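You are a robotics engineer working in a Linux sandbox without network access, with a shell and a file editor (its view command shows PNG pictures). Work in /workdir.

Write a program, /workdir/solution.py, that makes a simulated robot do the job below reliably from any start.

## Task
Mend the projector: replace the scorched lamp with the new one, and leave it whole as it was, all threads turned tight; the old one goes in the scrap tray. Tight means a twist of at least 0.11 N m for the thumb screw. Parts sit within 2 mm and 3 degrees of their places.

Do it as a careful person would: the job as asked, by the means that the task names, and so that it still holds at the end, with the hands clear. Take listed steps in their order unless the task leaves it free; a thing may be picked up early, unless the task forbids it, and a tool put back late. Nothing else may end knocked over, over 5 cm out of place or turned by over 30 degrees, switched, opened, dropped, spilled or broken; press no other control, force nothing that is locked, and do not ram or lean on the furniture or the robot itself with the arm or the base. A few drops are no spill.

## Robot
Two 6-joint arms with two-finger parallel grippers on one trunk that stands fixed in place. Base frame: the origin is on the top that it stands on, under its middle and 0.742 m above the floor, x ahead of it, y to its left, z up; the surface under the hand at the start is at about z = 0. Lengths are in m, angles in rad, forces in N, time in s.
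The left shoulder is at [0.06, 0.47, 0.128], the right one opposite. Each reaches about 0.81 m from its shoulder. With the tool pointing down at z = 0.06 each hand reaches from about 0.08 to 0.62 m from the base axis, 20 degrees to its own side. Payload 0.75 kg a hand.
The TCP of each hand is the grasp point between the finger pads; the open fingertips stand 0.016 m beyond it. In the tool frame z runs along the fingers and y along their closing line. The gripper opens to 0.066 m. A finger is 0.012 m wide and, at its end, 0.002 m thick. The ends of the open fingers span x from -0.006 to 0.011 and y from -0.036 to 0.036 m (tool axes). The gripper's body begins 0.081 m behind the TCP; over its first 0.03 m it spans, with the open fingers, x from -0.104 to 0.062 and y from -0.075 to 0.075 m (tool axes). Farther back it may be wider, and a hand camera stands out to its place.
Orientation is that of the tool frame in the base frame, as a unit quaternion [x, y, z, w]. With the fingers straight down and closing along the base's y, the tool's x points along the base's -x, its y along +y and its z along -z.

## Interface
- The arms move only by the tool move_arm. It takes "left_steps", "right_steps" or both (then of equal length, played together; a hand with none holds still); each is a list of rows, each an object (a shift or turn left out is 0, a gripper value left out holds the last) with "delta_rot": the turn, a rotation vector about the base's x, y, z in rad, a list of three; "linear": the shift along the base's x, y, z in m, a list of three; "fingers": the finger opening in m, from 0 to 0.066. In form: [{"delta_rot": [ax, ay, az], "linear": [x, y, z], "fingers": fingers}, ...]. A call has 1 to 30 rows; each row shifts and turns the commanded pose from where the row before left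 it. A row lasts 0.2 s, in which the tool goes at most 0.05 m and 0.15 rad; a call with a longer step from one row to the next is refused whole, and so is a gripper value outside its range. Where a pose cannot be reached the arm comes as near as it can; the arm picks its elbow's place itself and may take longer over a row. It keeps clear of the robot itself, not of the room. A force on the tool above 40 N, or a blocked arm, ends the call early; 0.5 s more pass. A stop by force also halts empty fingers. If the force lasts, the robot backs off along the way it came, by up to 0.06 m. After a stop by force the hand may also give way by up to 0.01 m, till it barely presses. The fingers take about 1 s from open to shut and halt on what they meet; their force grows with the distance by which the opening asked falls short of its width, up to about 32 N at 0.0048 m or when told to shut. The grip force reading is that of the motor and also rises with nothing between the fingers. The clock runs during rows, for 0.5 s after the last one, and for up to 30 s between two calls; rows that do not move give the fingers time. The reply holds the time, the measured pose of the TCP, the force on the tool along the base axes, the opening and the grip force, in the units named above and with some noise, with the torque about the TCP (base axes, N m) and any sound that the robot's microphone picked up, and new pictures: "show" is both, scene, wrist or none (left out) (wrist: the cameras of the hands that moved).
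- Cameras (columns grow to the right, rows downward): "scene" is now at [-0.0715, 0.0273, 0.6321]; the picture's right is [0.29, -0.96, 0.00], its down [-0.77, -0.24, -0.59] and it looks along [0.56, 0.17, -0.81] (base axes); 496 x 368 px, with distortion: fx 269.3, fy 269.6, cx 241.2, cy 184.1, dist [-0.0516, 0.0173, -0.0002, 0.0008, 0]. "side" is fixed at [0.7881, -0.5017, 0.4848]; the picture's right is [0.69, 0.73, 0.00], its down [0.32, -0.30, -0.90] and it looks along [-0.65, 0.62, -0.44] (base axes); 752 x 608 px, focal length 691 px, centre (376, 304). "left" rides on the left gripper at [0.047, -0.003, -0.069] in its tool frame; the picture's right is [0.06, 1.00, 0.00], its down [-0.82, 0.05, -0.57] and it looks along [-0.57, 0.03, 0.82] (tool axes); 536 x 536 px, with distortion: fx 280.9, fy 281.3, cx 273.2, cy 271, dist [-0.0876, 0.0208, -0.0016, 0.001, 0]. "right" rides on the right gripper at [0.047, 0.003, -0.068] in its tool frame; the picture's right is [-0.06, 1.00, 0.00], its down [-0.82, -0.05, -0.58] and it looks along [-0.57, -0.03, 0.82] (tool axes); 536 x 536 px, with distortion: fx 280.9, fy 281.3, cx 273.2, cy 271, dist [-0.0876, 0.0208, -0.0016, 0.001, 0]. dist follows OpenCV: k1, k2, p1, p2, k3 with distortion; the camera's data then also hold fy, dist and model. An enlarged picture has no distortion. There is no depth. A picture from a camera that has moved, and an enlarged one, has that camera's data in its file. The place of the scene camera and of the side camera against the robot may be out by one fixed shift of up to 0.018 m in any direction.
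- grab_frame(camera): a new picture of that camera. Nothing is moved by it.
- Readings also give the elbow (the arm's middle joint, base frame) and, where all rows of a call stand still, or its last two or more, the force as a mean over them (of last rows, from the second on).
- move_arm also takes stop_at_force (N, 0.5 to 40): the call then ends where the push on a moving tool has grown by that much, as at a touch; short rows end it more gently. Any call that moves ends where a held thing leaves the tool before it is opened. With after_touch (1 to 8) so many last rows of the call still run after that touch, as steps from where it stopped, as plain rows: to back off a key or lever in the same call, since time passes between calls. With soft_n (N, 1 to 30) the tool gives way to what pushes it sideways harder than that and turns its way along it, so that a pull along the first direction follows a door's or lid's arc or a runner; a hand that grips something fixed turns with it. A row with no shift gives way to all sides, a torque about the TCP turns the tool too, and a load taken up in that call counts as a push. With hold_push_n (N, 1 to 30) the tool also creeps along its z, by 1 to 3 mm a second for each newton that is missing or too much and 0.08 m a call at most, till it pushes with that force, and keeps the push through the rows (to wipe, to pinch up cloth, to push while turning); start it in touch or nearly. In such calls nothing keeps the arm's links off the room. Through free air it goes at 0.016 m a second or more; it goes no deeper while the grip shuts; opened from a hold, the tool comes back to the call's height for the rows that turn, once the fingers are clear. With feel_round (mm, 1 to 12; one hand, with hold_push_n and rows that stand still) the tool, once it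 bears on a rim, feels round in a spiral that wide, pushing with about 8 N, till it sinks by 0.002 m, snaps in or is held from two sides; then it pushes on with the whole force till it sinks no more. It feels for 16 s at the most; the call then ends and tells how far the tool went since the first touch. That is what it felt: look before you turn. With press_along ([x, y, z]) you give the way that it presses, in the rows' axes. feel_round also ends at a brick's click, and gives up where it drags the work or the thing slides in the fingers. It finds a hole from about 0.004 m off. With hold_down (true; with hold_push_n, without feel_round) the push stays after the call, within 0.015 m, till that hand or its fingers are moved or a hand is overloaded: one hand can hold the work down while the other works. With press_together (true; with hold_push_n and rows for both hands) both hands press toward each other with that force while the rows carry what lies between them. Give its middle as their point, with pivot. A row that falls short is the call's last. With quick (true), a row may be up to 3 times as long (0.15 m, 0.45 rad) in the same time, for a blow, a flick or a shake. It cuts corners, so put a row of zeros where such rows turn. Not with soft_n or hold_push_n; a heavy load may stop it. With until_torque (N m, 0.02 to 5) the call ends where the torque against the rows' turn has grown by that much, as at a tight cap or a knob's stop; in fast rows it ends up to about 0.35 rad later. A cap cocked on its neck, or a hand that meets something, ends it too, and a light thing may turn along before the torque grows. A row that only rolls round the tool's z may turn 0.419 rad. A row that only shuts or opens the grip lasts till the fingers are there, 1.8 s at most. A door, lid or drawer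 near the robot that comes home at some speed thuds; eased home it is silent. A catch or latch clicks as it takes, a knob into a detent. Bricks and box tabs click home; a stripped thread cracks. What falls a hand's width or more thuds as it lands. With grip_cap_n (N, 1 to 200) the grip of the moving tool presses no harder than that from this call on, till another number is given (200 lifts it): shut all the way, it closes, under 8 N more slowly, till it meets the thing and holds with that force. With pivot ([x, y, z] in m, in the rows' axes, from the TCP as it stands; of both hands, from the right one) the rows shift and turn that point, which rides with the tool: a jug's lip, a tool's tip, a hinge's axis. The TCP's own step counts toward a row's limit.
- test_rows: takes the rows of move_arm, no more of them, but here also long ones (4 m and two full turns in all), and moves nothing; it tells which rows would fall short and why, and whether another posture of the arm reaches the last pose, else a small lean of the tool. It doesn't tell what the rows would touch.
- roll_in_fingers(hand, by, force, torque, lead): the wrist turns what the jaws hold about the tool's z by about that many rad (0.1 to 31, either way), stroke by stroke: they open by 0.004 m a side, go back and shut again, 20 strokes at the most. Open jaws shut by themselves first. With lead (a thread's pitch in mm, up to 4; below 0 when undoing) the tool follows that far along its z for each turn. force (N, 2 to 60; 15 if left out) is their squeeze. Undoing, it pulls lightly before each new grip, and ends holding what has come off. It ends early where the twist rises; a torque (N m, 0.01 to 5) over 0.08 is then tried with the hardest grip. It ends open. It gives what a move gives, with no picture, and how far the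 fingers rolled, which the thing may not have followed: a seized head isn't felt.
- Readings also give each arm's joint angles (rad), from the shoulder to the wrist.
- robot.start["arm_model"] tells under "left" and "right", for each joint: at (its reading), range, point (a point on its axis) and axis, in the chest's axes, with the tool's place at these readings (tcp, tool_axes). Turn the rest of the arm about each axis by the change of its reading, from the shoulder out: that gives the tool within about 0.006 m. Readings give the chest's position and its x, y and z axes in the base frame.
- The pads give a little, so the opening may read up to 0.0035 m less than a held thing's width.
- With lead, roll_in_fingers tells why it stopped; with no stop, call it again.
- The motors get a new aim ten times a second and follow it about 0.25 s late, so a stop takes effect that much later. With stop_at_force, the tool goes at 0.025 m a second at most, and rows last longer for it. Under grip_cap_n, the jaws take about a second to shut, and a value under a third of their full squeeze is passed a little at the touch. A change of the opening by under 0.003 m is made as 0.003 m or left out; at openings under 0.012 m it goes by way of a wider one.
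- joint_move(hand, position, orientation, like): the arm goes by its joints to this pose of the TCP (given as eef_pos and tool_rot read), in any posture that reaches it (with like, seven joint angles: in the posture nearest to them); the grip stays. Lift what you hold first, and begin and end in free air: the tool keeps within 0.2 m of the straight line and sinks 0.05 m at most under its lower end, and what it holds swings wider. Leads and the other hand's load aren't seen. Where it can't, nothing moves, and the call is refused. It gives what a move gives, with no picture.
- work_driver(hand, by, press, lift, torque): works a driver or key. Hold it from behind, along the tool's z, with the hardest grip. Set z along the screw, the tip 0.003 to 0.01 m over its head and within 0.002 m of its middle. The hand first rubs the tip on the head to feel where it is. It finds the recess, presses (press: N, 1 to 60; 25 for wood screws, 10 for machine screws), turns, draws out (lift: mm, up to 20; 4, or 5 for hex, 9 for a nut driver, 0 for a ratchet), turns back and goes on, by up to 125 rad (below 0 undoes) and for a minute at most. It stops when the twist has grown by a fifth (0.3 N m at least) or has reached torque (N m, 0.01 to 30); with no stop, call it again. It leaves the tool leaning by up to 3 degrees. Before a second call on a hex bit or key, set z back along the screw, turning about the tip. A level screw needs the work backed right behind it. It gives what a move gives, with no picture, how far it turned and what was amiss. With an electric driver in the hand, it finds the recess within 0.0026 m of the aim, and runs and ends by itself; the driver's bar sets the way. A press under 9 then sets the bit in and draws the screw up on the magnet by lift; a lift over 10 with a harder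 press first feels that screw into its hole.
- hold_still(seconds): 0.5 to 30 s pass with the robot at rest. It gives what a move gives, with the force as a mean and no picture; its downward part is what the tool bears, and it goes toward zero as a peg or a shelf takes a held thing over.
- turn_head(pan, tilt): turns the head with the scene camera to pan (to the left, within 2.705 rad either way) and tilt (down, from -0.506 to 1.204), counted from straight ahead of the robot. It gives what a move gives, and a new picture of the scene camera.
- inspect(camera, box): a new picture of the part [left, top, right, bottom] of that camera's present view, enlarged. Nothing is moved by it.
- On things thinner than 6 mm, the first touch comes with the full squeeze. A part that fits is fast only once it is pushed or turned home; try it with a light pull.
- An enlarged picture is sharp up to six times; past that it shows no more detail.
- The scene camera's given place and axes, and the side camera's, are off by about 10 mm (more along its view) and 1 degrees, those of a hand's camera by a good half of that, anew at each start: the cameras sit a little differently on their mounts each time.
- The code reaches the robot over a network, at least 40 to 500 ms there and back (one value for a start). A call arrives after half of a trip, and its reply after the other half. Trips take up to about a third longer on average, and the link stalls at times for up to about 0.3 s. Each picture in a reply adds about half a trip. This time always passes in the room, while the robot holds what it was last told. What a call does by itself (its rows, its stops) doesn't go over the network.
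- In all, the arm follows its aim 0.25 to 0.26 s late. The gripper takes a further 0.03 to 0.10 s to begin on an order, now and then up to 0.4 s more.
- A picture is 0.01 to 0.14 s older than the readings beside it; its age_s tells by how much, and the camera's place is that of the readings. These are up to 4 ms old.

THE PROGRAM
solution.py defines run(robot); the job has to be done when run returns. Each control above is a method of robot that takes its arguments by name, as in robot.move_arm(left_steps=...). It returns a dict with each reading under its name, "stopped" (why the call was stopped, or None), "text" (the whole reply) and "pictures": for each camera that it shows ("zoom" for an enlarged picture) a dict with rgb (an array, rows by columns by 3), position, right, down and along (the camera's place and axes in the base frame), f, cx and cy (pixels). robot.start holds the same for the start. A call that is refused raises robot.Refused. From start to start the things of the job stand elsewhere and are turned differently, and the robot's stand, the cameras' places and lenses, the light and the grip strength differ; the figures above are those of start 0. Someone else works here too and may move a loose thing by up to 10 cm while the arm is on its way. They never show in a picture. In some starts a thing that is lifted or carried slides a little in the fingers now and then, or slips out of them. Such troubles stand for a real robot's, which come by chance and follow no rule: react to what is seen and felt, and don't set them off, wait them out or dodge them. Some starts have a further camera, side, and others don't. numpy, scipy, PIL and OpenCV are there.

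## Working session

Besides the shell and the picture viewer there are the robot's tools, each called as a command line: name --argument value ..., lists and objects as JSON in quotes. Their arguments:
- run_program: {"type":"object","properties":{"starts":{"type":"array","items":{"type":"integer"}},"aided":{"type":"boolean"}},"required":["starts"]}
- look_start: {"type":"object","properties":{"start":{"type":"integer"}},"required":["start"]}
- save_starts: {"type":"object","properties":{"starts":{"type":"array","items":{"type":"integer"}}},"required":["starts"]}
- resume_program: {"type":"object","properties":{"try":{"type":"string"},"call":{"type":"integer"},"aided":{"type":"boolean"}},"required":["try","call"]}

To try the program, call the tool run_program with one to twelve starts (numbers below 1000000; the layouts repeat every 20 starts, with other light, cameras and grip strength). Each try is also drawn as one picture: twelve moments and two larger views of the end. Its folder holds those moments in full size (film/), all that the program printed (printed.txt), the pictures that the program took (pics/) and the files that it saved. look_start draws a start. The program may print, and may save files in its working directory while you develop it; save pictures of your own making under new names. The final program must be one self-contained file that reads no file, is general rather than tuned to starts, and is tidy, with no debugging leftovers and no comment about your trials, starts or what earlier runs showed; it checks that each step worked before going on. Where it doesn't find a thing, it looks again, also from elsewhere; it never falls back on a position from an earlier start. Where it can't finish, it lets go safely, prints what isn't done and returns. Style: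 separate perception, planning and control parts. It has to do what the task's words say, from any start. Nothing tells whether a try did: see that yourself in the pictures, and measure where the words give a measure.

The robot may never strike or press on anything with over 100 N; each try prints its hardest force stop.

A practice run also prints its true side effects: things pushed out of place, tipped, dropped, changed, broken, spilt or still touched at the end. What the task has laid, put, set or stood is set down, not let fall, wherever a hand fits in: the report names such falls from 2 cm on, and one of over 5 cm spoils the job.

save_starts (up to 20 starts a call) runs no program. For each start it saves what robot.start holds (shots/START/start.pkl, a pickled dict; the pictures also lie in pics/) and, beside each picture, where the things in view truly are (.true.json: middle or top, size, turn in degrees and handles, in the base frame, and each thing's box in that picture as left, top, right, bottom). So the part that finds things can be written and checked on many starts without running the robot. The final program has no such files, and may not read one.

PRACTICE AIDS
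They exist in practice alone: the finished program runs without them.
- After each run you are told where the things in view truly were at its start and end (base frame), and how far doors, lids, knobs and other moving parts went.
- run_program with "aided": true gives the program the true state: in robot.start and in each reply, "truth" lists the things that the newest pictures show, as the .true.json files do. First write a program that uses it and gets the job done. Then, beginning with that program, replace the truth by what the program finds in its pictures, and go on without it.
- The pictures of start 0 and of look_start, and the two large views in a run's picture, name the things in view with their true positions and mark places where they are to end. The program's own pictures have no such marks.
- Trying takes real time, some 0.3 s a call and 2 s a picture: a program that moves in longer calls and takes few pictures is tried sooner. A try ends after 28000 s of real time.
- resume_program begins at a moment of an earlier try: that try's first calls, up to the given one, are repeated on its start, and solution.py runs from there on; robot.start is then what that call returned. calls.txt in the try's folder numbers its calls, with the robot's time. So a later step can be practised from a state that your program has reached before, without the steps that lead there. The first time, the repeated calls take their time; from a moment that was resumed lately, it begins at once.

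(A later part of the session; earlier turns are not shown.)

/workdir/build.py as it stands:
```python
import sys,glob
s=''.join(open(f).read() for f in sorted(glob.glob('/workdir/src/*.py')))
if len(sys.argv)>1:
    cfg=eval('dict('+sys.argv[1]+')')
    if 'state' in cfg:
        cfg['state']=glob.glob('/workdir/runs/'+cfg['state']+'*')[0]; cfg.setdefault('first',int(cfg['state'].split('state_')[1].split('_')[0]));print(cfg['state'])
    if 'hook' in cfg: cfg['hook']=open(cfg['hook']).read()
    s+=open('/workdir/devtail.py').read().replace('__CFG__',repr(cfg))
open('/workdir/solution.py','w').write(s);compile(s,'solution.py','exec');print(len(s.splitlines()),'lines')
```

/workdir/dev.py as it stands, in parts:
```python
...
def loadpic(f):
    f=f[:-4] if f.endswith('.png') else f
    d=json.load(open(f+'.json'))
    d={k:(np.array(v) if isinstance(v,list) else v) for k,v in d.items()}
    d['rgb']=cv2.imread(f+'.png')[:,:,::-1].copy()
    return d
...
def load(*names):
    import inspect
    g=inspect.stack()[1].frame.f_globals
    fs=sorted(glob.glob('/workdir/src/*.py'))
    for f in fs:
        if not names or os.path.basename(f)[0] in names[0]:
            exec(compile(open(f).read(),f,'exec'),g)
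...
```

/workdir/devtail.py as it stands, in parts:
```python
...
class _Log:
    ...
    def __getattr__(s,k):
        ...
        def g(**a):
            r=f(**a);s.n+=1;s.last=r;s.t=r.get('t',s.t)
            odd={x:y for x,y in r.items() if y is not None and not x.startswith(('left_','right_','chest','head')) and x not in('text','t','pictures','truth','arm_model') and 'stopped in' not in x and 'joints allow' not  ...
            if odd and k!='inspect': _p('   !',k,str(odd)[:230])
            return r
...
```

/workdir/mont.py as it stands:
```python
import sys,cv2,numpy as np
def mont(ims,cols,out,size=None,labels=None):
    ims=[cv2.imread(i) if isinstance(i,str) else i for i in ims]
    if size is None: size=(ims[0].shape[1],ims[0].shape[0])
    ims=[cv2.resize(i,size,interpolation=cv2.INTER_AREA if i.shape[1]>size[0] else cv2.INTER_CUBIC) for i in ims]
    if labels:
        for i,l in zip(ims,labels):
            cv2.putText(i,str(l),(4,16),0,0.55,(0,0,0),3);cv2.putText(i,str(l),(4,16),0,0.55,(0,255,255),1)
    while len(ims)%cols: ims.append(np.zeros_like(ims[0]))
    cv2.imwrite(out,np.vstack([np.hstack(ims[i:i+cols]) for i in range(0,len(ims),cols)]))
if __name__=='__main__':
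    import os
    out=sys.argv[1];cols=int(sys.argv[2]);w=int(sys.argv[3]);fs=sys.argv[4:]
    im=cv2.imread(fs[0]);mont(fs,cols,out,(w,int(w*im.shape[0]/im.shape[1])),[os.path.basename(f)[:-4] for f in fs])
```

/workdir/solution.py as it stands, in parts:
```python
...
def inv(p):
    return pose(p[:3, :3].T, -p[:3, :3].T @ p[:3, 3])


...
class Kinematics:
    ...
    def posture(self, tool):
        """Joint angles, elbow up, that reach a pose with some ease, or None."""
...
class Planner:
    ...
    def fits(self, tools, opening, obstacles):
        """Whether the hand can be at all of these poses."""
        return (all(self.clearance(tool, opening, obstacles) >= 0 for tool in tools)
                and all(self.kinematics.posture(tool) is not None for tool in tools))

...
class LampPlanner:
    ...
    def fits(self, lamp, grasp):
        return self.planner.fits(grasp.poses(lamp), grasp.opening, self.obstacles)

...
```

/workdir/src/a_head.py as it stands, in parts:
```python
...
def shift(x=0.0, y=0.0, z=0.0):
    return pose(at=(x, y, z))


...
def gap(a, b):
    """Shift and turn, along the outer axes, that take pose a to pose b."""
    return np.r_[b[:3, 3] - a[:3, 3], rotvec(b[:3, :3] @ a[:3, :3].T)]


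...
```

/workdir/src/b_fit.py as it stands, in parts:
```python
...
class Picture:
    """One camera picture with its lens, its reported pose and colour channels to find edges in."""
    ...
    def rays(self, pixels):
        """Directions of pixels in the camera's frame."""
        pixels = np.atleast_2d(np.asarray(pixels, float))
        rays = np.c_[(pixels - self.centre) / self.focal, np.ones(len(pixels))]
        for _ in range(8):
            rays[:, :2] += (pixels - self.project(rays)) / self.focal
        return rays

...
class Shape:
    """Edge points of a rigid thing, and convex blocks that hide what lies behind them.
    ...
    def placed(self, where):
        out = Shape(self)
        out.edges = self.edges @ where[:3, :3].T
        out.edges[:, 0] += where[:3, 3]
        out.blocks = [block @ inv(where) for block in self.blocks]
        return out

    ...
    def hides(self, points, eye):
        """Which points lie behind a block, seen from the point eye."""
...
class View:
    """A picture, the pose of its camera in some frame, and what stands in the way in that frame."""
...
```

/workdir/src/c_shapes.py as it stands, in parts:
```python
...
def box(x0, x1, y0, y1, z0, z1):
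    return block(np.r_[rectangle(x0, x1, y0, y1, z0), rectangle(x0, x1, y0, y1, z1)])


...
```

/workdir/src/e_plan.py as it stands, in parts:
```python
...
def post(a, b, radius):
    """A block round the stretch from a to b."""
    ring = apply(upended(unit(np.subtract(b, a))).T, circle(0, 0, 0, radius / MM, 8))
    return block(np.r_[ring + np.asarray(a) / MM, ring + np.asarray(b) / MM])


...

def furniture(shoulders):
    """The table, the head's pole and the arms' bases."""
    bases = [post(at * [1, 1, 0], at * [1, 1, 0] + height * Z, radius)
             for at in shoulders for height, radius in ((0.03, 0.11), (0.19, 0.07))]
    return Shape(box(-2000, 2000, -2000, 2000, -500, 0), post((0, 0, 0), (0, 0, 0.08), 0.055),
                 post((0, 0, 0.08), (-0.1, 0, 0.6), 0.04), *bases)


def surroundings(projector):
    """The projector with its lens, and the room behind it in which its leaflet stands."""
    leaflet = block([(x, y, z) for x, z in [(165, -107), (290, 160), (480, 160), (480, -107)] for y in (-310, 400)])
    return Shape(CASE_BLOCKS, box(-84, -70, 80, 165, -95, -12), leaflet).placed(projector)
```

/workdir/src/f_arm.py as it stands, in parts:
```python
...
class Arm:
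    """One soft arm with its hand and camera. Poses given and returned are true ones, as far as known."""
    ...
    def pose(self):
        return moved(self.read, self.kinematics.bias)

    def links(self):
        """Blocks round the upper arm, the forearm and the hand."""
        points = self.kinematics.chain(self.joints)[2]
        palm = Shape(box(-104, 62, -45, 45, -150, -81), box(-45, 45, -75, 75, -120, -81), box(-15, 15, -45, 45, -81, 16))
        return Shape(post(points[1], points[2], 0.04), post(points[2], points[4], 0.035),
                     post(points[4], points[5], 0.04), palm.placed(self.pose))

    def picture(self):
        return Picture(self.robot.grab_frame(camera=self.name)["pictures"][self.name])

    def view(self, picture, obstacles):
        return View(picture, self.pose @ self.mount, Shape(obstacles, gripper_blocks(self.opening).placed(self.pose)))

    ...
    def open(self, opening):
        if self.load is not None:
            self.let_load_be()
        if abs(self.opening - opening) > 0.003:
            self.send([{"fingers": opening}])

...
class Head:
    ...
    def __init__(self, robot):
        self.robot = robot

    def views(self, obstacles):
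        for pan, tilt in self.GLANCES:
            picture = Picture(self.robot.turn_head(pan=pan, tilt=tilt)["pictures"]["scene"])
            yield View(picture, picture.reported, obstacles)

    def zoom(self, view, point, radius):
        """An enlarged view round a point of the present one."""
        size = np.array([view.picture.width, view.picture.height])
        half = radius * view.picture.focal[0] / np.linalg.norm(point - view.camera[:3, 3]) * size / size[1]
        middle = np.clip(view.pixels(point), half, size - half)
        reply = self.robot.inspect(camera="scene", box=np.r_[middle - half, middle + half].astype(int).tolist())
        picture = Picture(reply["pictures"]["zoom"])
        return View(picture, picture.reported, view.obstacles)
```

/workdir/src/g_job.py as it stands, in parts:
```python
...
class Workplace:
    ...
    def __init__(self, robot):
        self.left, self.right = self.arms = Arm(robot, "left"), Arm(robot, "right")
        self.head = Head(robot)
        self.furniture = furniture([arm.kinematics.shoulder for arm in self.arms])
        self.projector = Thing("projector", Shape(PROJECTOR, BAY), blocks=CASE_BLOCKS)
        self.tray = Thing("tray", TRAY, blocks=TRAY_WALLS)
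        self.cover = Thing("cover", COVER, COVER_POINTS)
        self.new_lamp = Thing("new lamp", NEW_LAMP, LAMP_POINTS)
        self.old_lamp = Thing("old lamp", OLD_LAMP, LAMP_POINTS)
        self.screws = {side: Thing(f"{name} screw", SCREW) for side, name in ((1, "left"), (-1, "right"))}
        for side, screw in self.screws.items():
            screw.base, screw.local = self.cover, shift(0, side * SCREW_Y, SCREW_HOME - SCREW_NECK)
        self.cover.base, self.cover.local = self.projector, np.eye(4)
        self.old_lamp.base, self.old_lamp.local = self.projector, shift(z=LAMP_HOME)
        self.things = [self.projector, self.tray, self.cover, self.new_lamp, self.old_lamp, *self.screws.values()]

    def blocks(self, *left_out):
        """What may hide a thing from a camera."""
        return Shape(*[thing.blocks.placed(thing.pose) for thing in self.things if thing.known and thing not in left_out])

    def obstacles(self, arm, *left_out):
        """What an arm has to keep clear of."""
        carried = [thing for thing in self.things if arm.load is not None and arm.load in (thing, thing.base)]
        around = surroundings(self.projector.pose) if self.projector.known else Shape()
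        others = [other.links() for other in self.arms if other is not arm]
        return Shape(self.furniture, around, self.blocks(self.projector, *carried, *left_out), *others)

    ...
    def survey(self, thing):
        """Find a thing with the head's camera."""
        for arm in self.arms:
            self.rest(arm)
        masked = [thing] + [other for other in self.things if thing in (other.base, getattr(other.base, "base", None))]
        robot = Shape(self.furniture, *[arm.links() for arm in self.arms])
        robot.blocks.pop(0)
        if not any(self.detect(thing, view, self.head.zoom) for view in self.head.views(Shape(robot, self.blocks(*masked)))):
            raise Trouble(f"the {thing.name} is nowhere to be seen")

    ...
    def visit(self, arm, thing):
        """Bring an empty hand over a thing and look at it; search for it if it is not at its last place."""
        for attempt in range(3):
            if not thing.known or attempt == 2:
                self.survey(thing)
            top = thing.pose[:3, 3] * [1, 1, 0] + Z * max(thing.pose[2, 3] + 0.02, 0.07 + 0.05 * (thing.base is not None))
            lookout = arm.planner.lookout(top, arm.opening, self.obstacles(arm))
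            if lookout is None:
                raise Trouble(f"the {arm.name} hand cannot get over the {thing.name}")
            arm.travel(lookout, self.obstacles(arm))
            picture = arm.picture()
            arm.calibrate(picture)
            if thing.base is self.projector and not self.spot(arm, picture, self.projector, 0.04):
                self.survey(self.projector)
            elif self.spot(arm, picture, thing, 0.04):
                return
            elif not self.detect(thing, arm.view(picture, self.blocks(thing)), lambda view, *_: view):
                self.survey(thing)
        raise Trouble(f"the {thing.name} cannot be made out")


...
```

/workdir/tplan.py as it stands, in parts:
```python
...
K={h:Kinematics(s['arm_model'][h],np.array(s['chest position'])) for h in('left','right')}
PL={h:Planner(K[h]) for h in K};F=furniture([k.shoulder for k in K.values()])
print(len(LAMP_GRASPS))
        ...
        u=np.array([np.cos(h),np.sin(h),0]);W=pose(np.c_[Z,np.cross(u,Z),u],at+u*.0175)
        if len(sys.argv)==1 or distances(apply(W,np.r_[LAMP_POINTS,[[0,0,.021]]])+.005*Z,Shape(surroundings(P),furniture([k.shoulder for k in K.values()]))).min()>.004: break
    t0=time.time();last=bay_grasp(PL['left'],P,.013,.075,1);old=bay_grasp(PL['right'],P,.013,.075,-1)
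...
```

View /workdir/v/m.png

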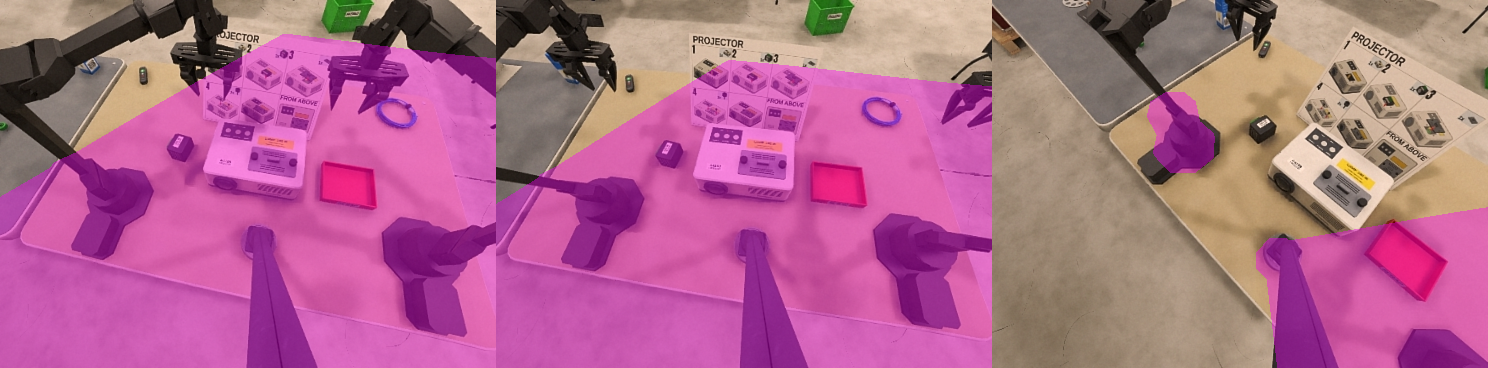

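```bash
cd /workdir && python3 - <<'E'
s=open('src/e_plan.py').read()
i=s.index('def furniture');j=s.index('def surroundings')
s=s[:i]+'''TABLE = box(-2000, 2000, -2000, 2000, -500, 0)


def stand(shoulders):
    """The head's pole and the arms' bases."""
    base = Shape(post((0, 0, 0), (0, 0, 0.02), 0.11), post((0, 0, 0), (0, 0, 0.19), 0.07), box(-200, 0, -50, 50, 0, 55))
    return Shape(post((0, 0, 0), (0, 0, 0.09), 0.05), post((0, 0, 0.08), (-0.13, 0, 0.45), 0.026),
                 *[base.placed(shift(*at[:2])) for at in shoulders])


'''+s[j:]
open('src/e_plan.py','w').write(s)
s=open('src/g_job.py').read()
s=s.replace("self.furniture = furniture([","self.stand = stand([")
s=s.replace("Shape(self.furniture, around,","Shape(TABLE, self.stand, around,")
s=s.replace("""        robot = Shape(self.furniture, *[arm.links() for arm in self.arms])
        robot.blocks.pop(0)
""","""        robot = Shape(self.stand, *[arm.links() for arm in self.arms])
""")
open('src/g_job.py','w').write(s)
E
cat > tmask.py <<'E'
from dev import *
load('abcdef')
ims=[]
F=stand([np.array([.06,.47,.128]),np.array([.06,-.47,.128])])
class R: start=pickle.load(open('shots/3/start.pkl','rb'))
A=[Arm(R,h) for h in('left','right')]
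for n in ('000_scene','004_scene','005_scene','000_side'):
    G=Shape(F,*[a.links() for a in A]) if n<'001' else F
    p=Picture(loadpic(f'runs/015_start3/pics/{n}'));v=View(p,p.reported,F);print(p.reported[:3,3])
    px=np.stack(np.meshgrid(np.arange(p.width),np.arange(p.height)),-1).reshape(-1,2)
    h=G.hides(v.camera[:3,3]+2*p.rays(px)@v.camera[:3,:3].T,v.camera[:3,3]).reshape(p.height,p.width)
    im=p.rgb[:,:,::-1].copy();im[h]=im[h]*.6+[100,0,100];cv2.imwrite(f'v/k{len(ims)}.png',im.clip(0,255).astype('u1'));ims.append(1)
E
python3 tmask.py; python3 mont.py v/m.png 2 620 v/k[0-3].png; sed -i 's/furniture(\[k.shoulder for k in K.values()\])/Shape(TABLE,stand([k.shoulder for k in K.values()]))/; s/Shape(surroundings(P),furniture(\[k.shoulder for k in K.values()\]))/Shape(surroundings(P),F)/' tplan.py
```

```text
[-0.0849  0.0151  0.6175]
[-0.0827  0.0116  0.6187]
[-0.1091  0.0525  0.6149]
[0.5904 0.6991 0.4998]
```

View /workdir/v/m.png

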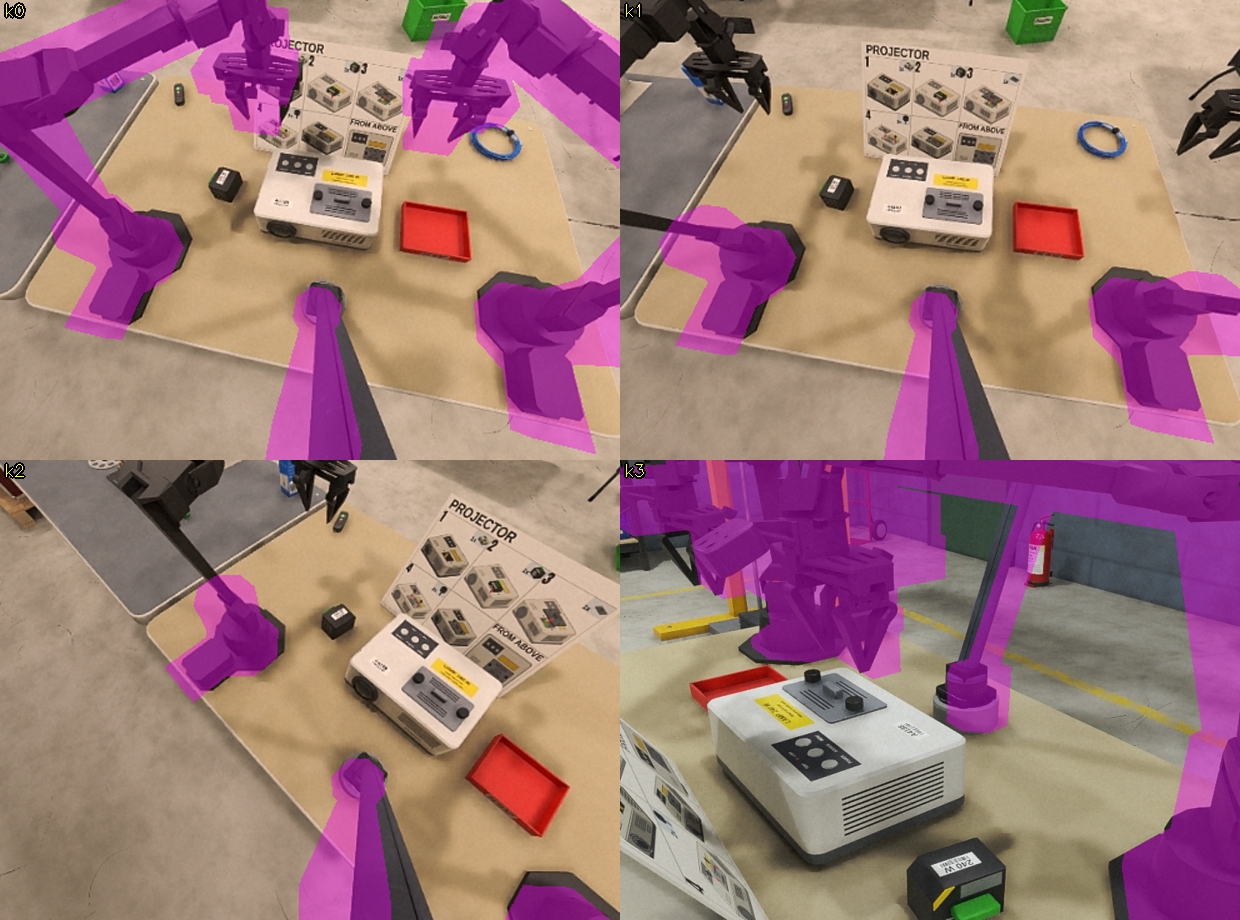

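```bash
cd /workdir && python3 - <<'E'
s=open('src/f_arm.py').read()
s=s.replace("""        self.robot = robot

    def views""","""        self.robot = robot
        self.error = np.eye(4)        # takes the camera's reported pose to its true one

    def views""")
s=s.replace("yield View(picture, picture.reported, obstacles)","yield View(picture, self.error @ picture.reported, obstacles)")
s=s.replace("return View(picture, picture.reported, view.obstacles)","return View(picture, self.error @ picture.reported, view.obstacles)")
open('src/f_arm.py','w').write(s)
s=open('src/g_job.py').read()
s=s.replace("""        self.survey(self.projector)
        self.visit(self.left, self.projector)
""","""        self.survey(self.projector)
        from_afar = self.projector.pose
        self.visit(self.left, self.projector)
        error = gap(from_afar, self.projector.pose)[:3]
        if np.linalg.norm(error) < 0.045:
            self.head.error = pose(at=error)
""")
open('src/g_job.py','w').write(s)
s=open('devtail.py').read()
s=s.replace("'truth','arm_model')","'truth','arm_model','taken')")
open('devtail.py','w').write(s)
E
python3 build.py "loud=0"
```

```text
1688 lines
```

run_program --starts '[0]'

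```text
start 0: the program crashed; ended at 127 s after 59 calls; force stops 2, the hardest at 57 N; side effects: svc projector was pushed out of place; svc projector is still touched; svc cover is still touched; picture: runs/016_start0/film.png
truly, at the start (base frame, m): lamp cover middle [0.271, 0.048, 0.115], turned -90.0 degrees; new lamp middle [0.224, 0.399, 0.03], turned 139.0 degrees; thumb screw middle [0.271, 0.104, 0.113], turned -90.0 degrees; thumb screw middle [0.271, -0.008, 0.113], turned -90.0 degrees; scrap tray top [0.29, -0.21, 0.004], turned -90.0 degrees; white projector middle [0.301, 0.1, 0.054], turned -90.0 degrees; scrap tray middle [0.29, -0.21, 0.014], turned -90.0 degrees; leaflet middle [0.566, 0.049, 0.133], turned -92.0 degrees
truly, at the end (base frame, m): lamp cover middle [0.344, 0.097, 0.127], turned 74.0 degrees; new lamp middle [0.332, 0.375, 0.039], turned 114.0 degrees; thumb screw middle [0.328, 0.043, 0.126], turned 39.0 degrees; thumb screw middle [0.359, 0.15, 0.122], turned 74.0 degrees; scrap tray top [0.29, -0.21, 0.004], turned -90.0 degrees; white projector middle [0.299, 0.053, 0.068], turned 74.0 degrees; scrap tray middle [0.29, -0.21, 0.014], turned -90.0 degrees; leaflet middle [0.566, 0.049, 0.133], turned -92.0 degrees; coiled network cable middle [0.66, -0.42, 0.01], turned -50.0 degrees
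 {'stops so far': '1, the hardest at 49 N'}
  56   123    ! move_arm {'stops so far': '1, the hardest at 49 N'}
  56   123 STEP 2 undo the left screw
  57   124    ! move_arm {'stops so far': '1, the hardest at 49 N'}
  58   126    ! move_arm {'stopped': 'stopped in row 4 (left hand): the force on the tool passed its limit at 57 N (the readings are from after the stop); the commanded pose is now the measured one', 'stops so far': '2, the hardest at 57 N'}
undo the left screw: the left arm was stopped on its way
  59   127    ! move_arm {'stops so far': '2, the hardest at 57 N'}
Traceback (most recent call last):
  File "solution.py", line 1600, in run
    step()
    ~~~~^^
  File "solution.py", line 1673, in g
    step()
    ~~~~^^
  File "solution.py", line 1352, in <lambda>
    ("undo the left screw", lambda: self.undo_screw(1)),
                                    ~~~~~~~~~~~~~~~^^^
  File "solution.py", line 1480, in undo_screw
    arm = self.screw_arm(side)
  File "solution.py", line 1441, in screw_arm
    self.visit(arm, self.cover)
    ~~~~~~~~~~^^^^^^^^^^^^^^^^^
  File "solution.py", line 1326, in visit
    arm.travel(lookout, self.obstacles(arm))
    ~~~~~~~~~~^^^^^^^^^^^^^^^^^^^^^^^^^^^^^^
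  File "solution.py", line 1633, in g
    r=f(self,*a,**k)
  File "solution.py", line 1107, in travel
    self.follow(path)
    ~~~~~~~~~~~^^^^^^
  File "solution.py", line 1094, in follow
    raise Trouble(f"the {self.name} arm was stopped on its way")
<run_path>.Trouble: the left arm was stopped on its way

During handling of the above exception, another exception occurred:

Traceback (most recent call last):
  File "solution.py", line 1686, in run
    try: _run(robot)
         ~~~~^^^^^^^
  File "solution.py", line 1604, in run
    job.recover()
    ~~~~~~~~~~~^^
  File "solution.py", line 1591, in recover
    arm.move(arm.pose @ shift(z=-0.035))
    ~~~~~~~~^^^^^^^^^^^^^^^^^^^^^^^^^^^^
  File "solution.py", line 1099, in move
    self.follow(straight(self.pose, target, step, 0.1), touching)
    ~~~~~~~~~~~^^^^^^^^^^^^^^^^^^^^^^^^^^^^^^^^^^^^^^^^^^^^^^^^^^
  File "solution.py", line 1086, in follow
    raise Trouble(f"the {self.name} arm cannot reach {np.round(path[-1][:3, 3], 2)}")
<run_path>.Trouble: the left arm cannot reach [0.28 0.02 0.17]
```

```bash
cd /workdir && head -60 runs/016_start0/printed.txt | cut -c1-220
```

```text
   0     0   mount l 0.81 [-9.9 -4.8 7.8][-0.3 0.2 -0.3]
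   0     0   mount r 0.97 [ 7.1 4.7 -8.4][ 0.4 -0.3 -0.1]
   0     0 STEP 0 find the projector
   1     3   travel l [0.33 0.47 0.25] miss [0.8 2.  8.5] 3s
   2     8   travel r [ 0.33 -0.47  0.25] miss [ 2.5  4.5 16.1] 5s
   3    10   detect projector True [296.3 59.1 107. ][-0. -0.  0.4] 0.5s
   4    16   travel l [0.296 0.059 0.227] miss [ 0.8  7.  11.8] 6s
   5    16   spot l projector True 0.79/197 d [-34.2 -5.6  6.6][-0.4 5.2 2.6] bias [ 0.4 -5.2 -2.6] -3.9 
   5    16 STEP 1 stand the new lamp up
   6    22   travel l [0.33 0.47 0.25] miss [2.1 4.6 1.5] 6s
   8    24   detect new lamp True [233.8 432.2 29.6][-97.8 -45.2 -97.8] 2.2s
   9    30   travel l [0.234 0.432 0.17 ] miss [ 1.6  6.5 24.2] 6s
  10    30   mount l 0.86 [-0. -0.1 0. ][-0. 0. -0.]
  10    30   spot l new lamp True 0.91/266 d [ 4.7 -35.2  0.7][-3.7 -2.  0.8] bias [ 4.1 -3.1 -2.8] -2.6 
  10    30  pick new lamp 0.0415 lean 40 [233.2 406.5 29.6][-97.3 -45.8 -97.3]
  12    37   travel l [0.264 0.444 0.069] miss [ 2.2  1.3 17.8] 5s
  13    37   spot l new lamp True 0.58/180 d [14.8 -0.7 7.1][-0.7 -0.9 1.9] bias [ 4.8 -2.1 -2.9] -9.5 
  15    39   spot l new lamp True 0.59/183 d [ 0. -0.2 0.6][-0.2 0.1 -0.2] bias [ 5.  -2.2 -2.9] -10.0 
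  17    42   spot l new lamp True 0.60/175 d [ 0.2 0. -0.1][ 0.4 -0.3 0.3] bias [ 4.6 -1.9 -2.9] -10.2 
  19    46   closed 0.0415 0.0415
  20    53   travel l [0.326 0.394 0.095] miss [ 2.4  1.9 15.6] 7s
  21    53   spot l new lamp True 0.55/125 d [ 0.2 -0.4 -0.3][0.2 0.3 0.4] bias [ 4.6 -1.9 -2.9] -10.2 
  28    64   touch True [ 0.7 -1.3 -10.1][ 1.3 0.2 -1.7]
  31    72   travel l [0.331 0.396 0.17 ] miss [ 0.9  3.1 22.5] 5s
  32    72   spot l new lamp True 0.88/341 d [ -2.7 -22.5  2.8][-0.8 1.1 -2.7] bias [ 4.1 -3.2 -2.8] -3.0 
  32    72 STEP 2 undo the left screw
  34    79   travel l [0.272 0.056 0.227] miss [ 1.3  6.  13.4] 5s
  35    79   spot l projector True 0.96/238 d [-4.3 8.1 2.8][3.9 2.6 0.1] bias [ 0.3 -5.8 -2.7] -5.4 
  35    79   spot l cover True 1.00/369 d [ 0.1 0.1 -1.1][-0.2 -0.9 -0.1] bias [ 0.3 -5.8 -2.7] -5.4 local [ 0.1 0.1 -1.1][-0.2 -0.9 -0.1]
  36    82   travel l [0.272 0.112 0.157] miss [1.1 2.9 7.5] 4s
  38    85   screw 1 20.37
undo the left screw: the left screw does not stand in its insert
  49   105 STEP 2 undo the left screw
  52   117   travel l [0.269 0.056 0.226] miss [ 13.9   3.4 151.6] 11s
  53   117   spot l projector False 0.23/62 d [ 16.  32.1 -38.6][ 4.8  2.9 -18.1] bias [ 1.4 -4.4 -5. ] -3.9 
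  54   119    ! move_arm {'stopped': 'stopped in row 5 (left hand): the force on the tool passed its limit at 49 N (the readings are from after the stop); the commanded pose is now the measured one', 'stops so far': '1, 
undo the left screw: the left arm was stopped on its way
  55   121    ! move_arm {'stops so far': '1, the hardest at 49 N'}
  56   123    ! move_arm {'stops so far': '1, the hardest at 49 N'}
  56   123 STEP 2 undo the left screw
  57   124    ! move_arm {'stops so far': '1, the hardest at 49 N'}
  58   126    ! move_arm {'stopped': 'stopped in row 4 (left hand): the force on the tool passed its limit at 57 N (the readings are from after the stop); the commanded pose is now the measured one', 'stops so far': '2, 
undo the left screw: the left arm was stopped on its way
  59   127    ! move_arm {'stops so far': '2, the hardest at 57 N'}
Traceback (most recent call last):
  File "solution.py", line 1600, in run
    step()
    ~~~~^^
  File "solution.py", line 1673, in g
    step()
    ~~~~^^
  File "solution.py", line 1352, in <lambda>
    ("undo the left screw", lambda: self.undo_screw(1)),
                                    ~~~~~~~~~~~~~~~^^^
  File "solution.py", line 1480, in undo_screw
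    arm = self.screw_arm(side)
  File "solution.py", line 1441, in screw_arm
    self.visit(arm, self.cover)
    ~~~~~~~~~~^^^^^^^^^^^^^^^^^
  File "solution.py", line 1326, in visit
```

View /workdir/runs/016_start0/film.png

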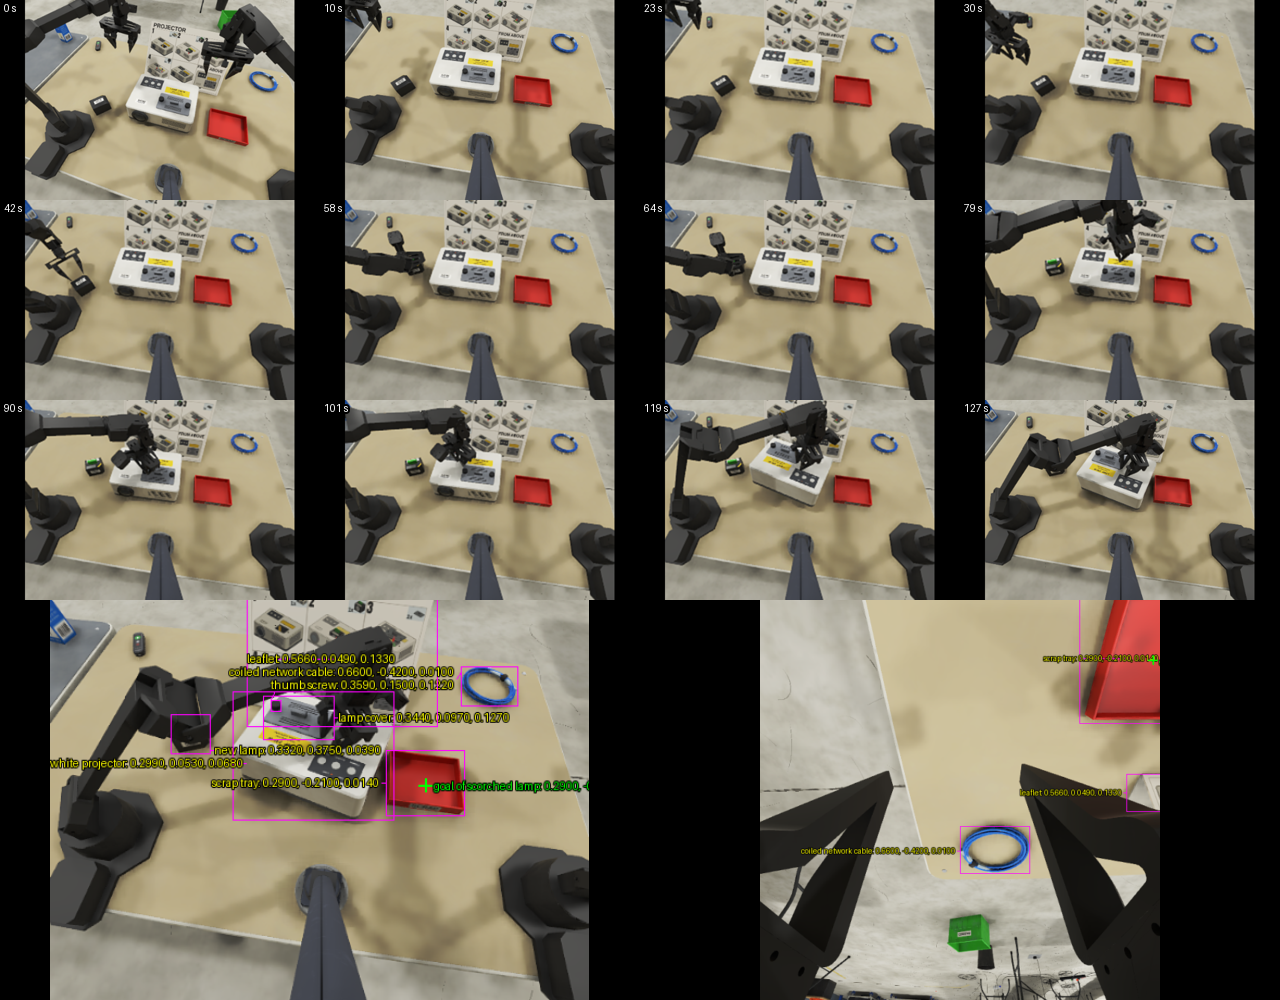

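```bash
cd /workdir && sed -n 33,60p runs/016_start0/calls.txt; ls runs/016_start0/pics | grep left.png | tail -8; python3 mont.py v/m.png 3 500 $(ls runs/016_start0/pics/*left.png | tail -6)
```

```text
33 74.2 s move_arm
34 79.0 s move_arm
35 79.4 s grab_frame
36 82.5 s move_arm
37 84.8 s move_arm
38 85.2 s grab_frame
39 87.0 s move_arm
40 88.3 s move_arm
41 88.6 s grab_frame
42 90.3 s move_arm
43 92.2 s move_arm
44 96.0 s move_arm
45 97.3 s move_arm
46 101.0 s move_arm
47 101.4 s grab_frame
48 102.9 s move_arm
49 104.7 s move_arm
50 105.9 s move_arm
51 113.0 s move_arm
52 116.6 s move_arm
53 117.0 s grab_frame
54 119.4 s move_arm
55 120.7 s move_arm
56 122.6 s move_arm
57 123.8 s move_arm
58 125.5 s move_arm
59 126.8 s move_arm
022_left.png
028_left.png
042_left.png
046_left.png
050_left.png
053_left.png
061_left.png
069_left.png
```

View /workdir/v/m.png

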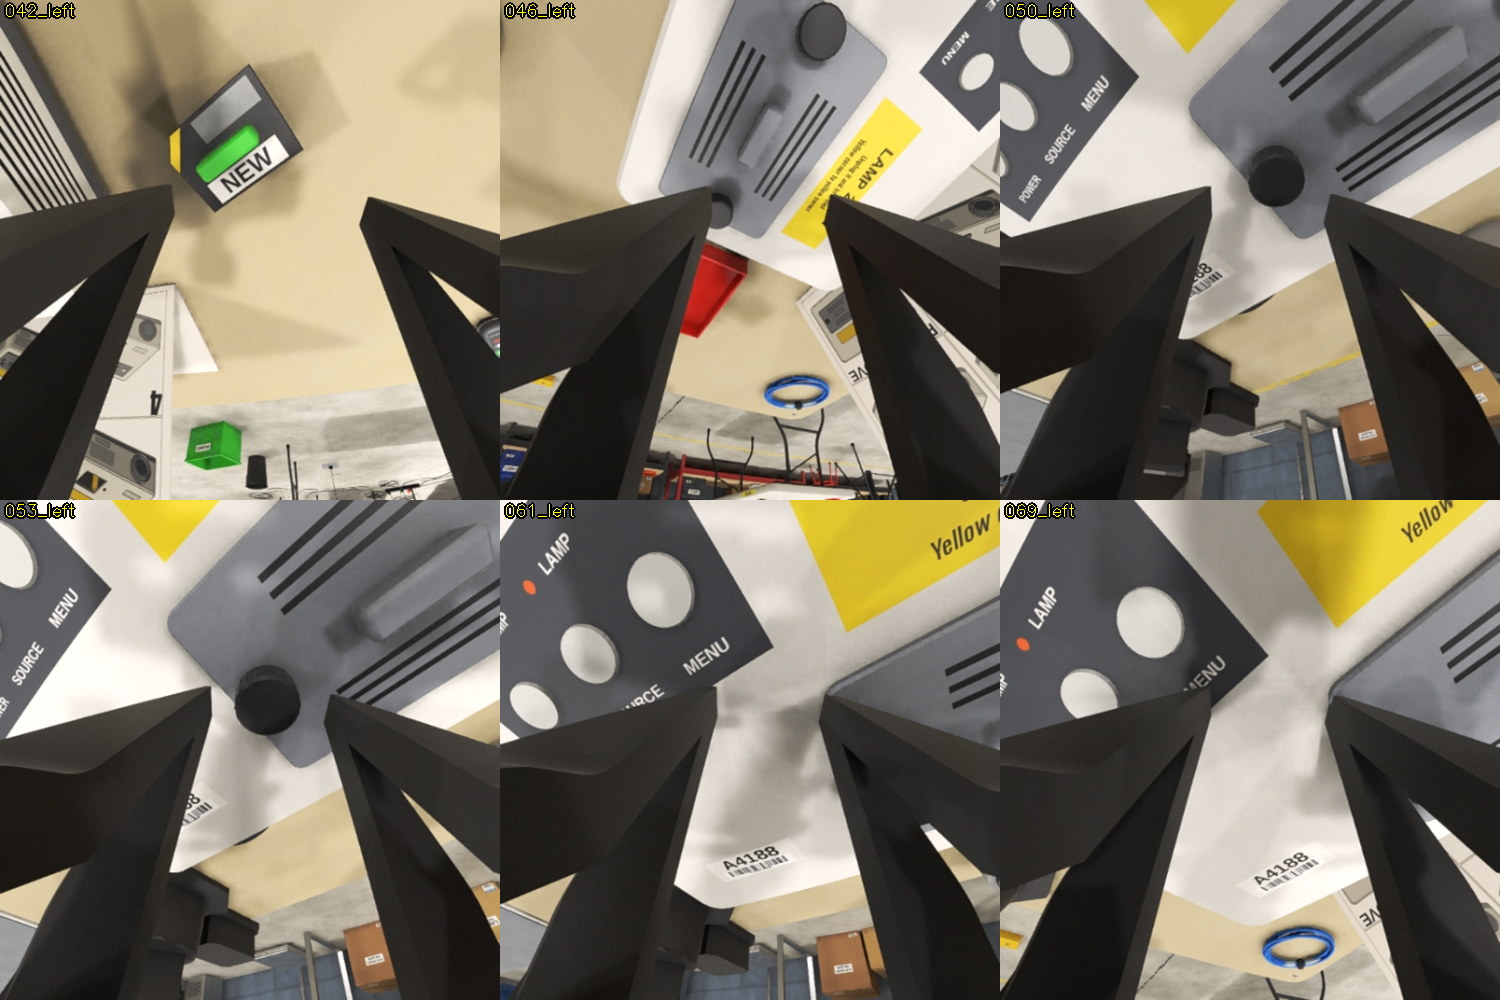

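```bash
cd /workdir && python3 - <<'E'
from dev import *
load('abcdefg')
s=pickle.load(open('shots/0/start.pkl','rb'))
class R: start=s
a=Arm(R,'left')
for n in ('046','050','053','061','069'):
    p=Picture(loadpic(f'runs/016_start0/pics/{n}_left'));r=p.reported@inv(a.nominal_mount);print(n,r[:3,3],r[:3,2],a.kinematics.posture(r))
f=open('runs/016_start0/fits.pkl','rb')
while True:
    try: d=pickle.load(f)
    except EOFError: break
    if d[0]>=35: print(d[0],d[2],round(d[6],2),int(d[7]),(gap(d[4],d[5])[:3]*1e3).round(1),np.degrees(gap(d[4],d[5])[3:]).round(1),d[5][:3,3],d[8][:3,3],d[8][:3,2])
E
tail -30 runs/016_start0/calls.txt | head -3; grep -n "roll" old/src_ctx3/f_arm.py; ls runs/007_start3; sed -n 1,60p runs/007_start3/solution.py
```

```text
046 [0.2729 0.0562 0.2244] [-0.0495 -0.0628 -0.9968] [1.0637 0.358  1.0954 0.074  1.6579 0.0207]
050 [0.2717 0.1145 0.1702] [-0.1349  0.0051 -0.9909] [ 0.9806  0.2465  1.4464  0.1092  1.528  -2.8498]
053 [0.2688 0.1114 0.1508] [-0.083  -0.0213 -0.9963] [ 1.004   0.2258  1.5379  0.0823  1.4045 -2.828 ]
061 [0.3112 0.1404 0.1286] [-0.0664  0.0166 -0.9977] [ 0.8991  0.2591  1.5646  0.042   1.3718 -2.8007]
069 [0.2711 0.0422 0.2263] [-0.1294  0.1084 -0.9856] [1.0853 0.6032 0.692  0.0704 2.0036 0.0633]
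35 projector 0.96 238 [-4.3  8.1  2.8] [3.9 2.6 0.1] [0.2675 0.0637 0.1098] [0.2729 0.0561 0.2186] [ 0.0474 -0.0556 -0.9973]
35 cover 1.0 369 [ 0.1  0.1 -1.1] [-0.2 -0.9 -0.1] [0.2725 0.0562 0.1059] [0.2729 0.0561 0.2186] [ 0.0474 -0.0556 -0.9973]
38 projector 0.96 139 [-0.4 -1.5  0.9] [-0.9 -1.   1.1] [0.2721 0.0546 0.1079] [0.2723 0.1149 0.1646] [-0.0486  0.0305 -0.9984]
41 projector 1.0 109 [-0.2 -0.  -0.8] [ 0.1 -0.   0.2] [0.2698 0.0555 0.1062] [0.2689 0.1114 0.1461] [ 0.0022  0.0008 -1.    ]
47 projector 0.83 105 [ 1.  -0.6 -0.4] [-0.4 -0.4  0.9] [0.2705 0.0549 0.1066] [0.3115 0.1407 0.1246] [ 0.0155  0.0441 -0.9989]
53 projector 0.23 62 [ 16.   32.1 -38.6] [  4.8   2.9 -18.1] [0.2851 0.0878 0.0684] [0.271  0.042  0.2225] [-0.0453  0.1424 -0.9888]
30 67.0 s move_arm
31 71.8 s move_arm
32 72.1 s grab_frame
calls.txt
film
film.png
lampviews.pkl
pics
printed.txt
solution.py
import sys,time
sys.path.insert(0,'/workdir')
from exp import *
def run(robot):
    robot=Log(robot);t0=time.time()
    L,R=Arm(robot,'left'),Arm(robot,'right')
    for a in(L,R): a.mount,f=mdl.mount([Picture(robot.start['pictures'][a.name])],a.name,.066)
    T={t['name']:t for t in robot.start['truth']}
    c=T['lamp cover']['centre'];P=shift(c[0],c[1],TOP)
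    l=T['new lamp']['centre']
    views=[]
    for yaw,lean,z in[(-130,0,.12),(-60,0,.11),(0,0,.11),(60,0,.11),(100,0,.12),(100,25,.12)]:
        try:
            L.move(shift(l[0],l[1],z)@down(yaw,lean)@shift(x=-.0));v=L.view();views.append((v.picture.rgb.astype('u1'),v.camera,L.pose))
        except Trouble as e: print(e)
    pickle.dump([(c,p) for _,c,p in views],open('lampviews.pkl','wb'))
    L.move(shift(.3,.36,.25)@down(0))
    PC=Shape(PROJECTOR,COVER)
    for a in(R,L):
        S=P@shift(0,a.side*SCREW_Y,0)
        a.move(S@shift(z=.08)@down(-a.side*60));a.grip(.034);locate(a,P,CLOSED if a is R else PC,40)
        a.settle(S@shift(z=.045)@down(-a.side*60));locate(a,P,PC)
        sg=-a.side
        q6=2.85*sg
        a.call(roll_rows(a,(2.85-sg*a.joints[5])));print(a.joints)
        yaw=np.degrees(heading(a.pose[:3,1]))-90
        h=SCREW_HOME
        locate(a,P,PC)
        for k in range(12):
            a.settle(S@shift(z=h+.002)@down(yaw),(.001,.0015,.02))
            a.call([{'fingers':0.0}]+roll_rows(a,-5.7),grip_cap_n=20);tq=a.reply[a.name+'_torque'];w=a.opening;g=gap(S@down(yaw),a.pose)
            a.call([{'fingers':0.034}]+roll_rows(a,5.7))
            v=locate(a,P,PC);p,sh=screwpose(v,P,a.side,h);rise=p[2]-h;h=p[2]
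            print(k,a.reply['t'],round(time.time()-t0),w,tq,f6(g)[0],(p*1e3).round(2),round(sh,2))
            if rise<.0003 and h>.024: break
        truth(robot,['screw'])
        a.move(S@shift(z=.08)@down(yaw));a.move(S@shift(z=.08)@down(-a.side*60))
        a.move(shift(.3,a.side*.3,.25)@down(0))
    dump('loose',robot,L,R,P=P)
```

```bash
cd /workdir && cat > solution.py <<'E'
def run(robot):
    print(robot.start['text'])
E
sed -n '/^t:/,$p' runs/016_start0/calls.txt | head -5; head -5 runs/016_start0/calls.txt
```

```text
1 3.4 s move_arm
2 8.2 s move_arm
3 9.7 s turn_head
4 16.1 s move_arm
5 16.4 s grab_frame
```

resume_program --try "016_start0" --call 44

```text
start 0: the program ran to its end; ended at 96 s after 0 calls; force stops 0; side effects: svc screw0 is still touched; picture: runs/017_start0/film.png
truly, at the start (base frame, m): lamp cover middle [0.271, 0.048, 0.115], turned -90.0 degrees; new lamp middle [0.224, 0.399, 0.03], turned 139.0 degrees; thumb screw middle [0.271, 0.104, 0.113], turned -90.0 degrees; thumb screw middle [0.271, -0.008, 0.113], turned -90.0 degrees; scrap tray top [0.29, -0.21, 0.004], turned -90.0 degrees; white projector middle [0.301, 0.1, 0.054], turned -90.0 degrees; scrap tray middle [0.29, -0.21, 0.014], turned -90.0 degrees; leaflet middle [0.566, 0.049, 0.133], turned -92.0 degrees
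truly, at the end (base frame, m): lamp cover middle [0.271, 0.048, 0.115], turned -90.0 degrees; new lamp middle [0.332, 0.375, 0.039], turned 114.0 degrees; thumb screw middle [0.271, 0.104, 0.113], turned -126.0 degrees; thumb screw middle [0.271, -0.008, 0.113], turned -90.0 degrees; scrap tray top [0.29, -0.21, 0.004], turned -90.0 degrees; white projector middle [0.301, 0.1, 0.054], turned -90.0 degrees; leaflet middle [0.566, 0.049, 0.133], turned -92.0 degrees; scrap tray middle [0.29, -0.21, 0.014], turned -90.0 degrees; coiled network cable middle [0.66, -0.42, 0.01], turned -50.0 degrees
t: 96.0
left_eef_pos: [0.2701, 0.1119, 0.1346]
left_tool_rot: [0.799, -0.599, -0.032, 0.043]
left_wrist_force: [1.3, -3.3, 11.5]
left_torque: [0.17, 0.14, -0.06]
left_grip_width: 0.0208
left_grasp_force: 18.7
left_joint angles: [0.991, 0.243, 0.0, 1.571, 0.106, 1.361, 2.822]
left_elbow: [0.1308, 0.362, 0.405]
right_eef_pos: [0.3285, -0.4722, 0.2544]
right_tool_rot: [0.0, 1.0, 0.008, -0.001]
right_wrist_force: [4.7, 0.3, 2.0]
right_torque: [-0.09, 0.0, -0.05]
right_grip_width: 0.066
right_grasp_force: 0.1
right_joint angles: [-0.021, -0.295, 0.0, 1.792, 0.016, 1.646, -0.021]
right_elbow: [0.03, -0.4691, 0.4322]
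left joints allow a turn about the tool's z of: [5.76, -0.175]
chest position: [0.0, -0.0003, 0.1282]
chest axes: [[1.0, 0.0, 0.0001], [0.0, 1.0, 0.0], [-0.0001, 0.0, 1.0]]
head pan, tilt: [0.15, 1.1]
```

resume_program --try "016_start0" --call 45

```text
start 0: the program ran to its end; ended at 98 s after 0 calls; force stops 0; side effects: none; picture: runs/018_start0/film.png
truly, at the start (base frame, m): lamp cover middle [0.271, 0.048, 0.115], turned -90.0 degrees; new lamp middle [0.224, 0.399, 0.03], turned 139.0 degrees; thumb screw middle [0.271, 0.104, 0.113], turned -90.0 degrees; thumb screw middle [0.271, -0.008, 0.113], turned -90.0 degrees; scrap tray top [0.29, -0.21, 0.004], turned -90.0 degrees; white projector middle [0.301, 0.1, 0.054], turned -90.0 degrees; scrap tray middle [0.29, -0.21, 0.014], turned -90.0 degrees; leaflet middle [0.566, 0.049, 0.133], turned -92.0 degrees
truly, at the end (base frame, m): lamp cover middle [0.271, 0.048, 0.115], turned -90.0 degrees; new lamp middle [0.332, 0.375, 0.039], turned 114.0 degrees; thumb screw middle [0.271, 0.104, 0.113], turned -126.0 degrees; thumb screw middle [0.271, -0.008, 0.113], turned -90.0 degrees; scrap tray top [0.29, -0.21, 0.004], turned -90.0 degrees; white projector middle [0.301, 0.1, 0.054], turned -90.0 degrees; leaflet middle [0.566, 0.049, 0.133], turned -92.0 degrees; scrap tray middle [0.29, -0.21, 0.014], turned -90.0 degrees; coiled network cable middle [0.66, -0.42, 0.01], turned -50.0 degrees
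t: 97.3
left_eef_pos: [0.2704, 0.1121, 0.1334]
left_tool_rot: [0.803, -0.594, -0.032, 0.043]
left_wrist_force: [0.5, -2.1, 4.0]
left_mean force: [1.36, -1.83, 4.26]
left_torque: [0.12, 0.15, -0.03]
left_grip_width: 0.0357
left_grasp_force: 0.0
left_joint angles: [0.991, 0.241, 0.0, 1.574, 0.105, 1.356, 2.834]
left_elbow: [0.1311, 0.3623, 0.405]
right_eef_pos: [0.3284, -0.4726, 0.2544]
right_tool_rot: [0.0, 1.0, 0.008, -0.001]
right_wrist_force: [3.6, -0.6, 1.0]
right_mean force: [4.19, 0.26, 1.68]
right_torque: [-0.03, 0.03, -0.02]
right_grip_width: 0.066
right_grasp_force: 0.0
right_joint angles: [-0.021, -0.295, 0.0, 1.792, 0.016, 1.646, -0.021]
right_elbow: [0.0299, -0.4689, 0.4317]
left joints allow a turn about the tool's z of: [5.76, -0.175]
chest position: [0.0, -0.0003, 0.1282]
chest axes: [[1.0, 0.0, 0.0], [0.0, 1.0, 0.0], [0.0, 0.0, 1.0]]
head pan, tilt: [0.15, 1.1]
```

resume_program --try "016_start0" --call 46

```text
start 0: the program ran to its end; ended at 101 s after 0 calls; force stops 0; side effects: svc cover is still touched; picture: runs/019_start0/film.png
truly, at the start (base frame, m): lamp cover middle [0.271, 0.048, 0.115], turned -90.0 degrees; new lamp middle [0.224, 0.399, 0.03], turned 139.0 degrees; thumb screw middle [0.271, 0.104, 0.113], turned -90.0 degrees; thumb screw middle [0.271, -0.008, 0.113], turned -90.0 degrees; scrap tray top [0.29, -0.21, 0.004], turned -90.0 degrees; white projector middle [0.301, 0.1, 0.054], turned -90.0 degrees; scrap tray middle [0.29, -0.21, 0.014], turned -90.0 degrees; leaflet middle [0.566, 0.049, 0.133], turned -92.0 degrees
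truly, at the end (base frame, m): lamp cover middle [0.271, 0.048, 0.115], turned -90.0 degrees; new lamp middle [0.332, 0.375, 0.039], turned 114.0 degrees; thumb screw middle [0.271, 0.104, 0.113], turned -126.0 degrees; thumb screw middle [0.271, -0.008, 0.113], turned -90.0 degrees; scrap tray top [0.29, -0.21, 0.004], turned -90.0 degrees; white projector middle [0.301, 0.1, 0.054], turned -90.0 degrees; leaflet middle [0.566, 0.049, 0.133], turned -92.0 degrees; scrap tray middle [0.29, -0.21, 0.014], turned -90.0 degrees; coiled network cable middle [0.66, -0.42, 0.01], turned -50.0 degrees
t: 101.0
left_eef_pos: [0.3116, 0.1407, 0.1285]
left_tool_rot: [0.964, -0.264, -0.033, 0.0]
left_wrist_force: [17.5, 4.7, 6.2]
left_torque: [0.52, 0.65, 0.4]
left_grip_width: 0.033
left_grasp_force: 0.1
left_joint angles: [0.901, 0.26, 0.0, 1.564, 0.04, 1.372, -2.786]
left_elbow: [0.1438, 0.365, 0.403]
right_eef_pos: [0.3285, -0.4722, 0.2544]
right_tool_rot: [0.0, 1.0, 0.008, -0.001]
right_wrist_force: [4.7, 0.3, 2.1]
right_torque: [-0.09, 0.0, -0.04]
right_grip_width: 0.066
right_grasp_force: 0.1
right_joint angles: [-0.021, -0.295, 0.0, 1.794, 0.016, 1.646, -0.021]
right_elbow: [0.03, -0.4691, 0.4322]
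left joints allow a turn about the tool's z of: [0.175, -5.76]
chest position: [0.0, -0.0003, 0.1282]
chest axes: [[1.0, 0.0, 0.0], [0.0, 1.0, 0.0], [0.0, 0.0, 1.0]]
head pan, tilt: [0.15, 1.1]
```

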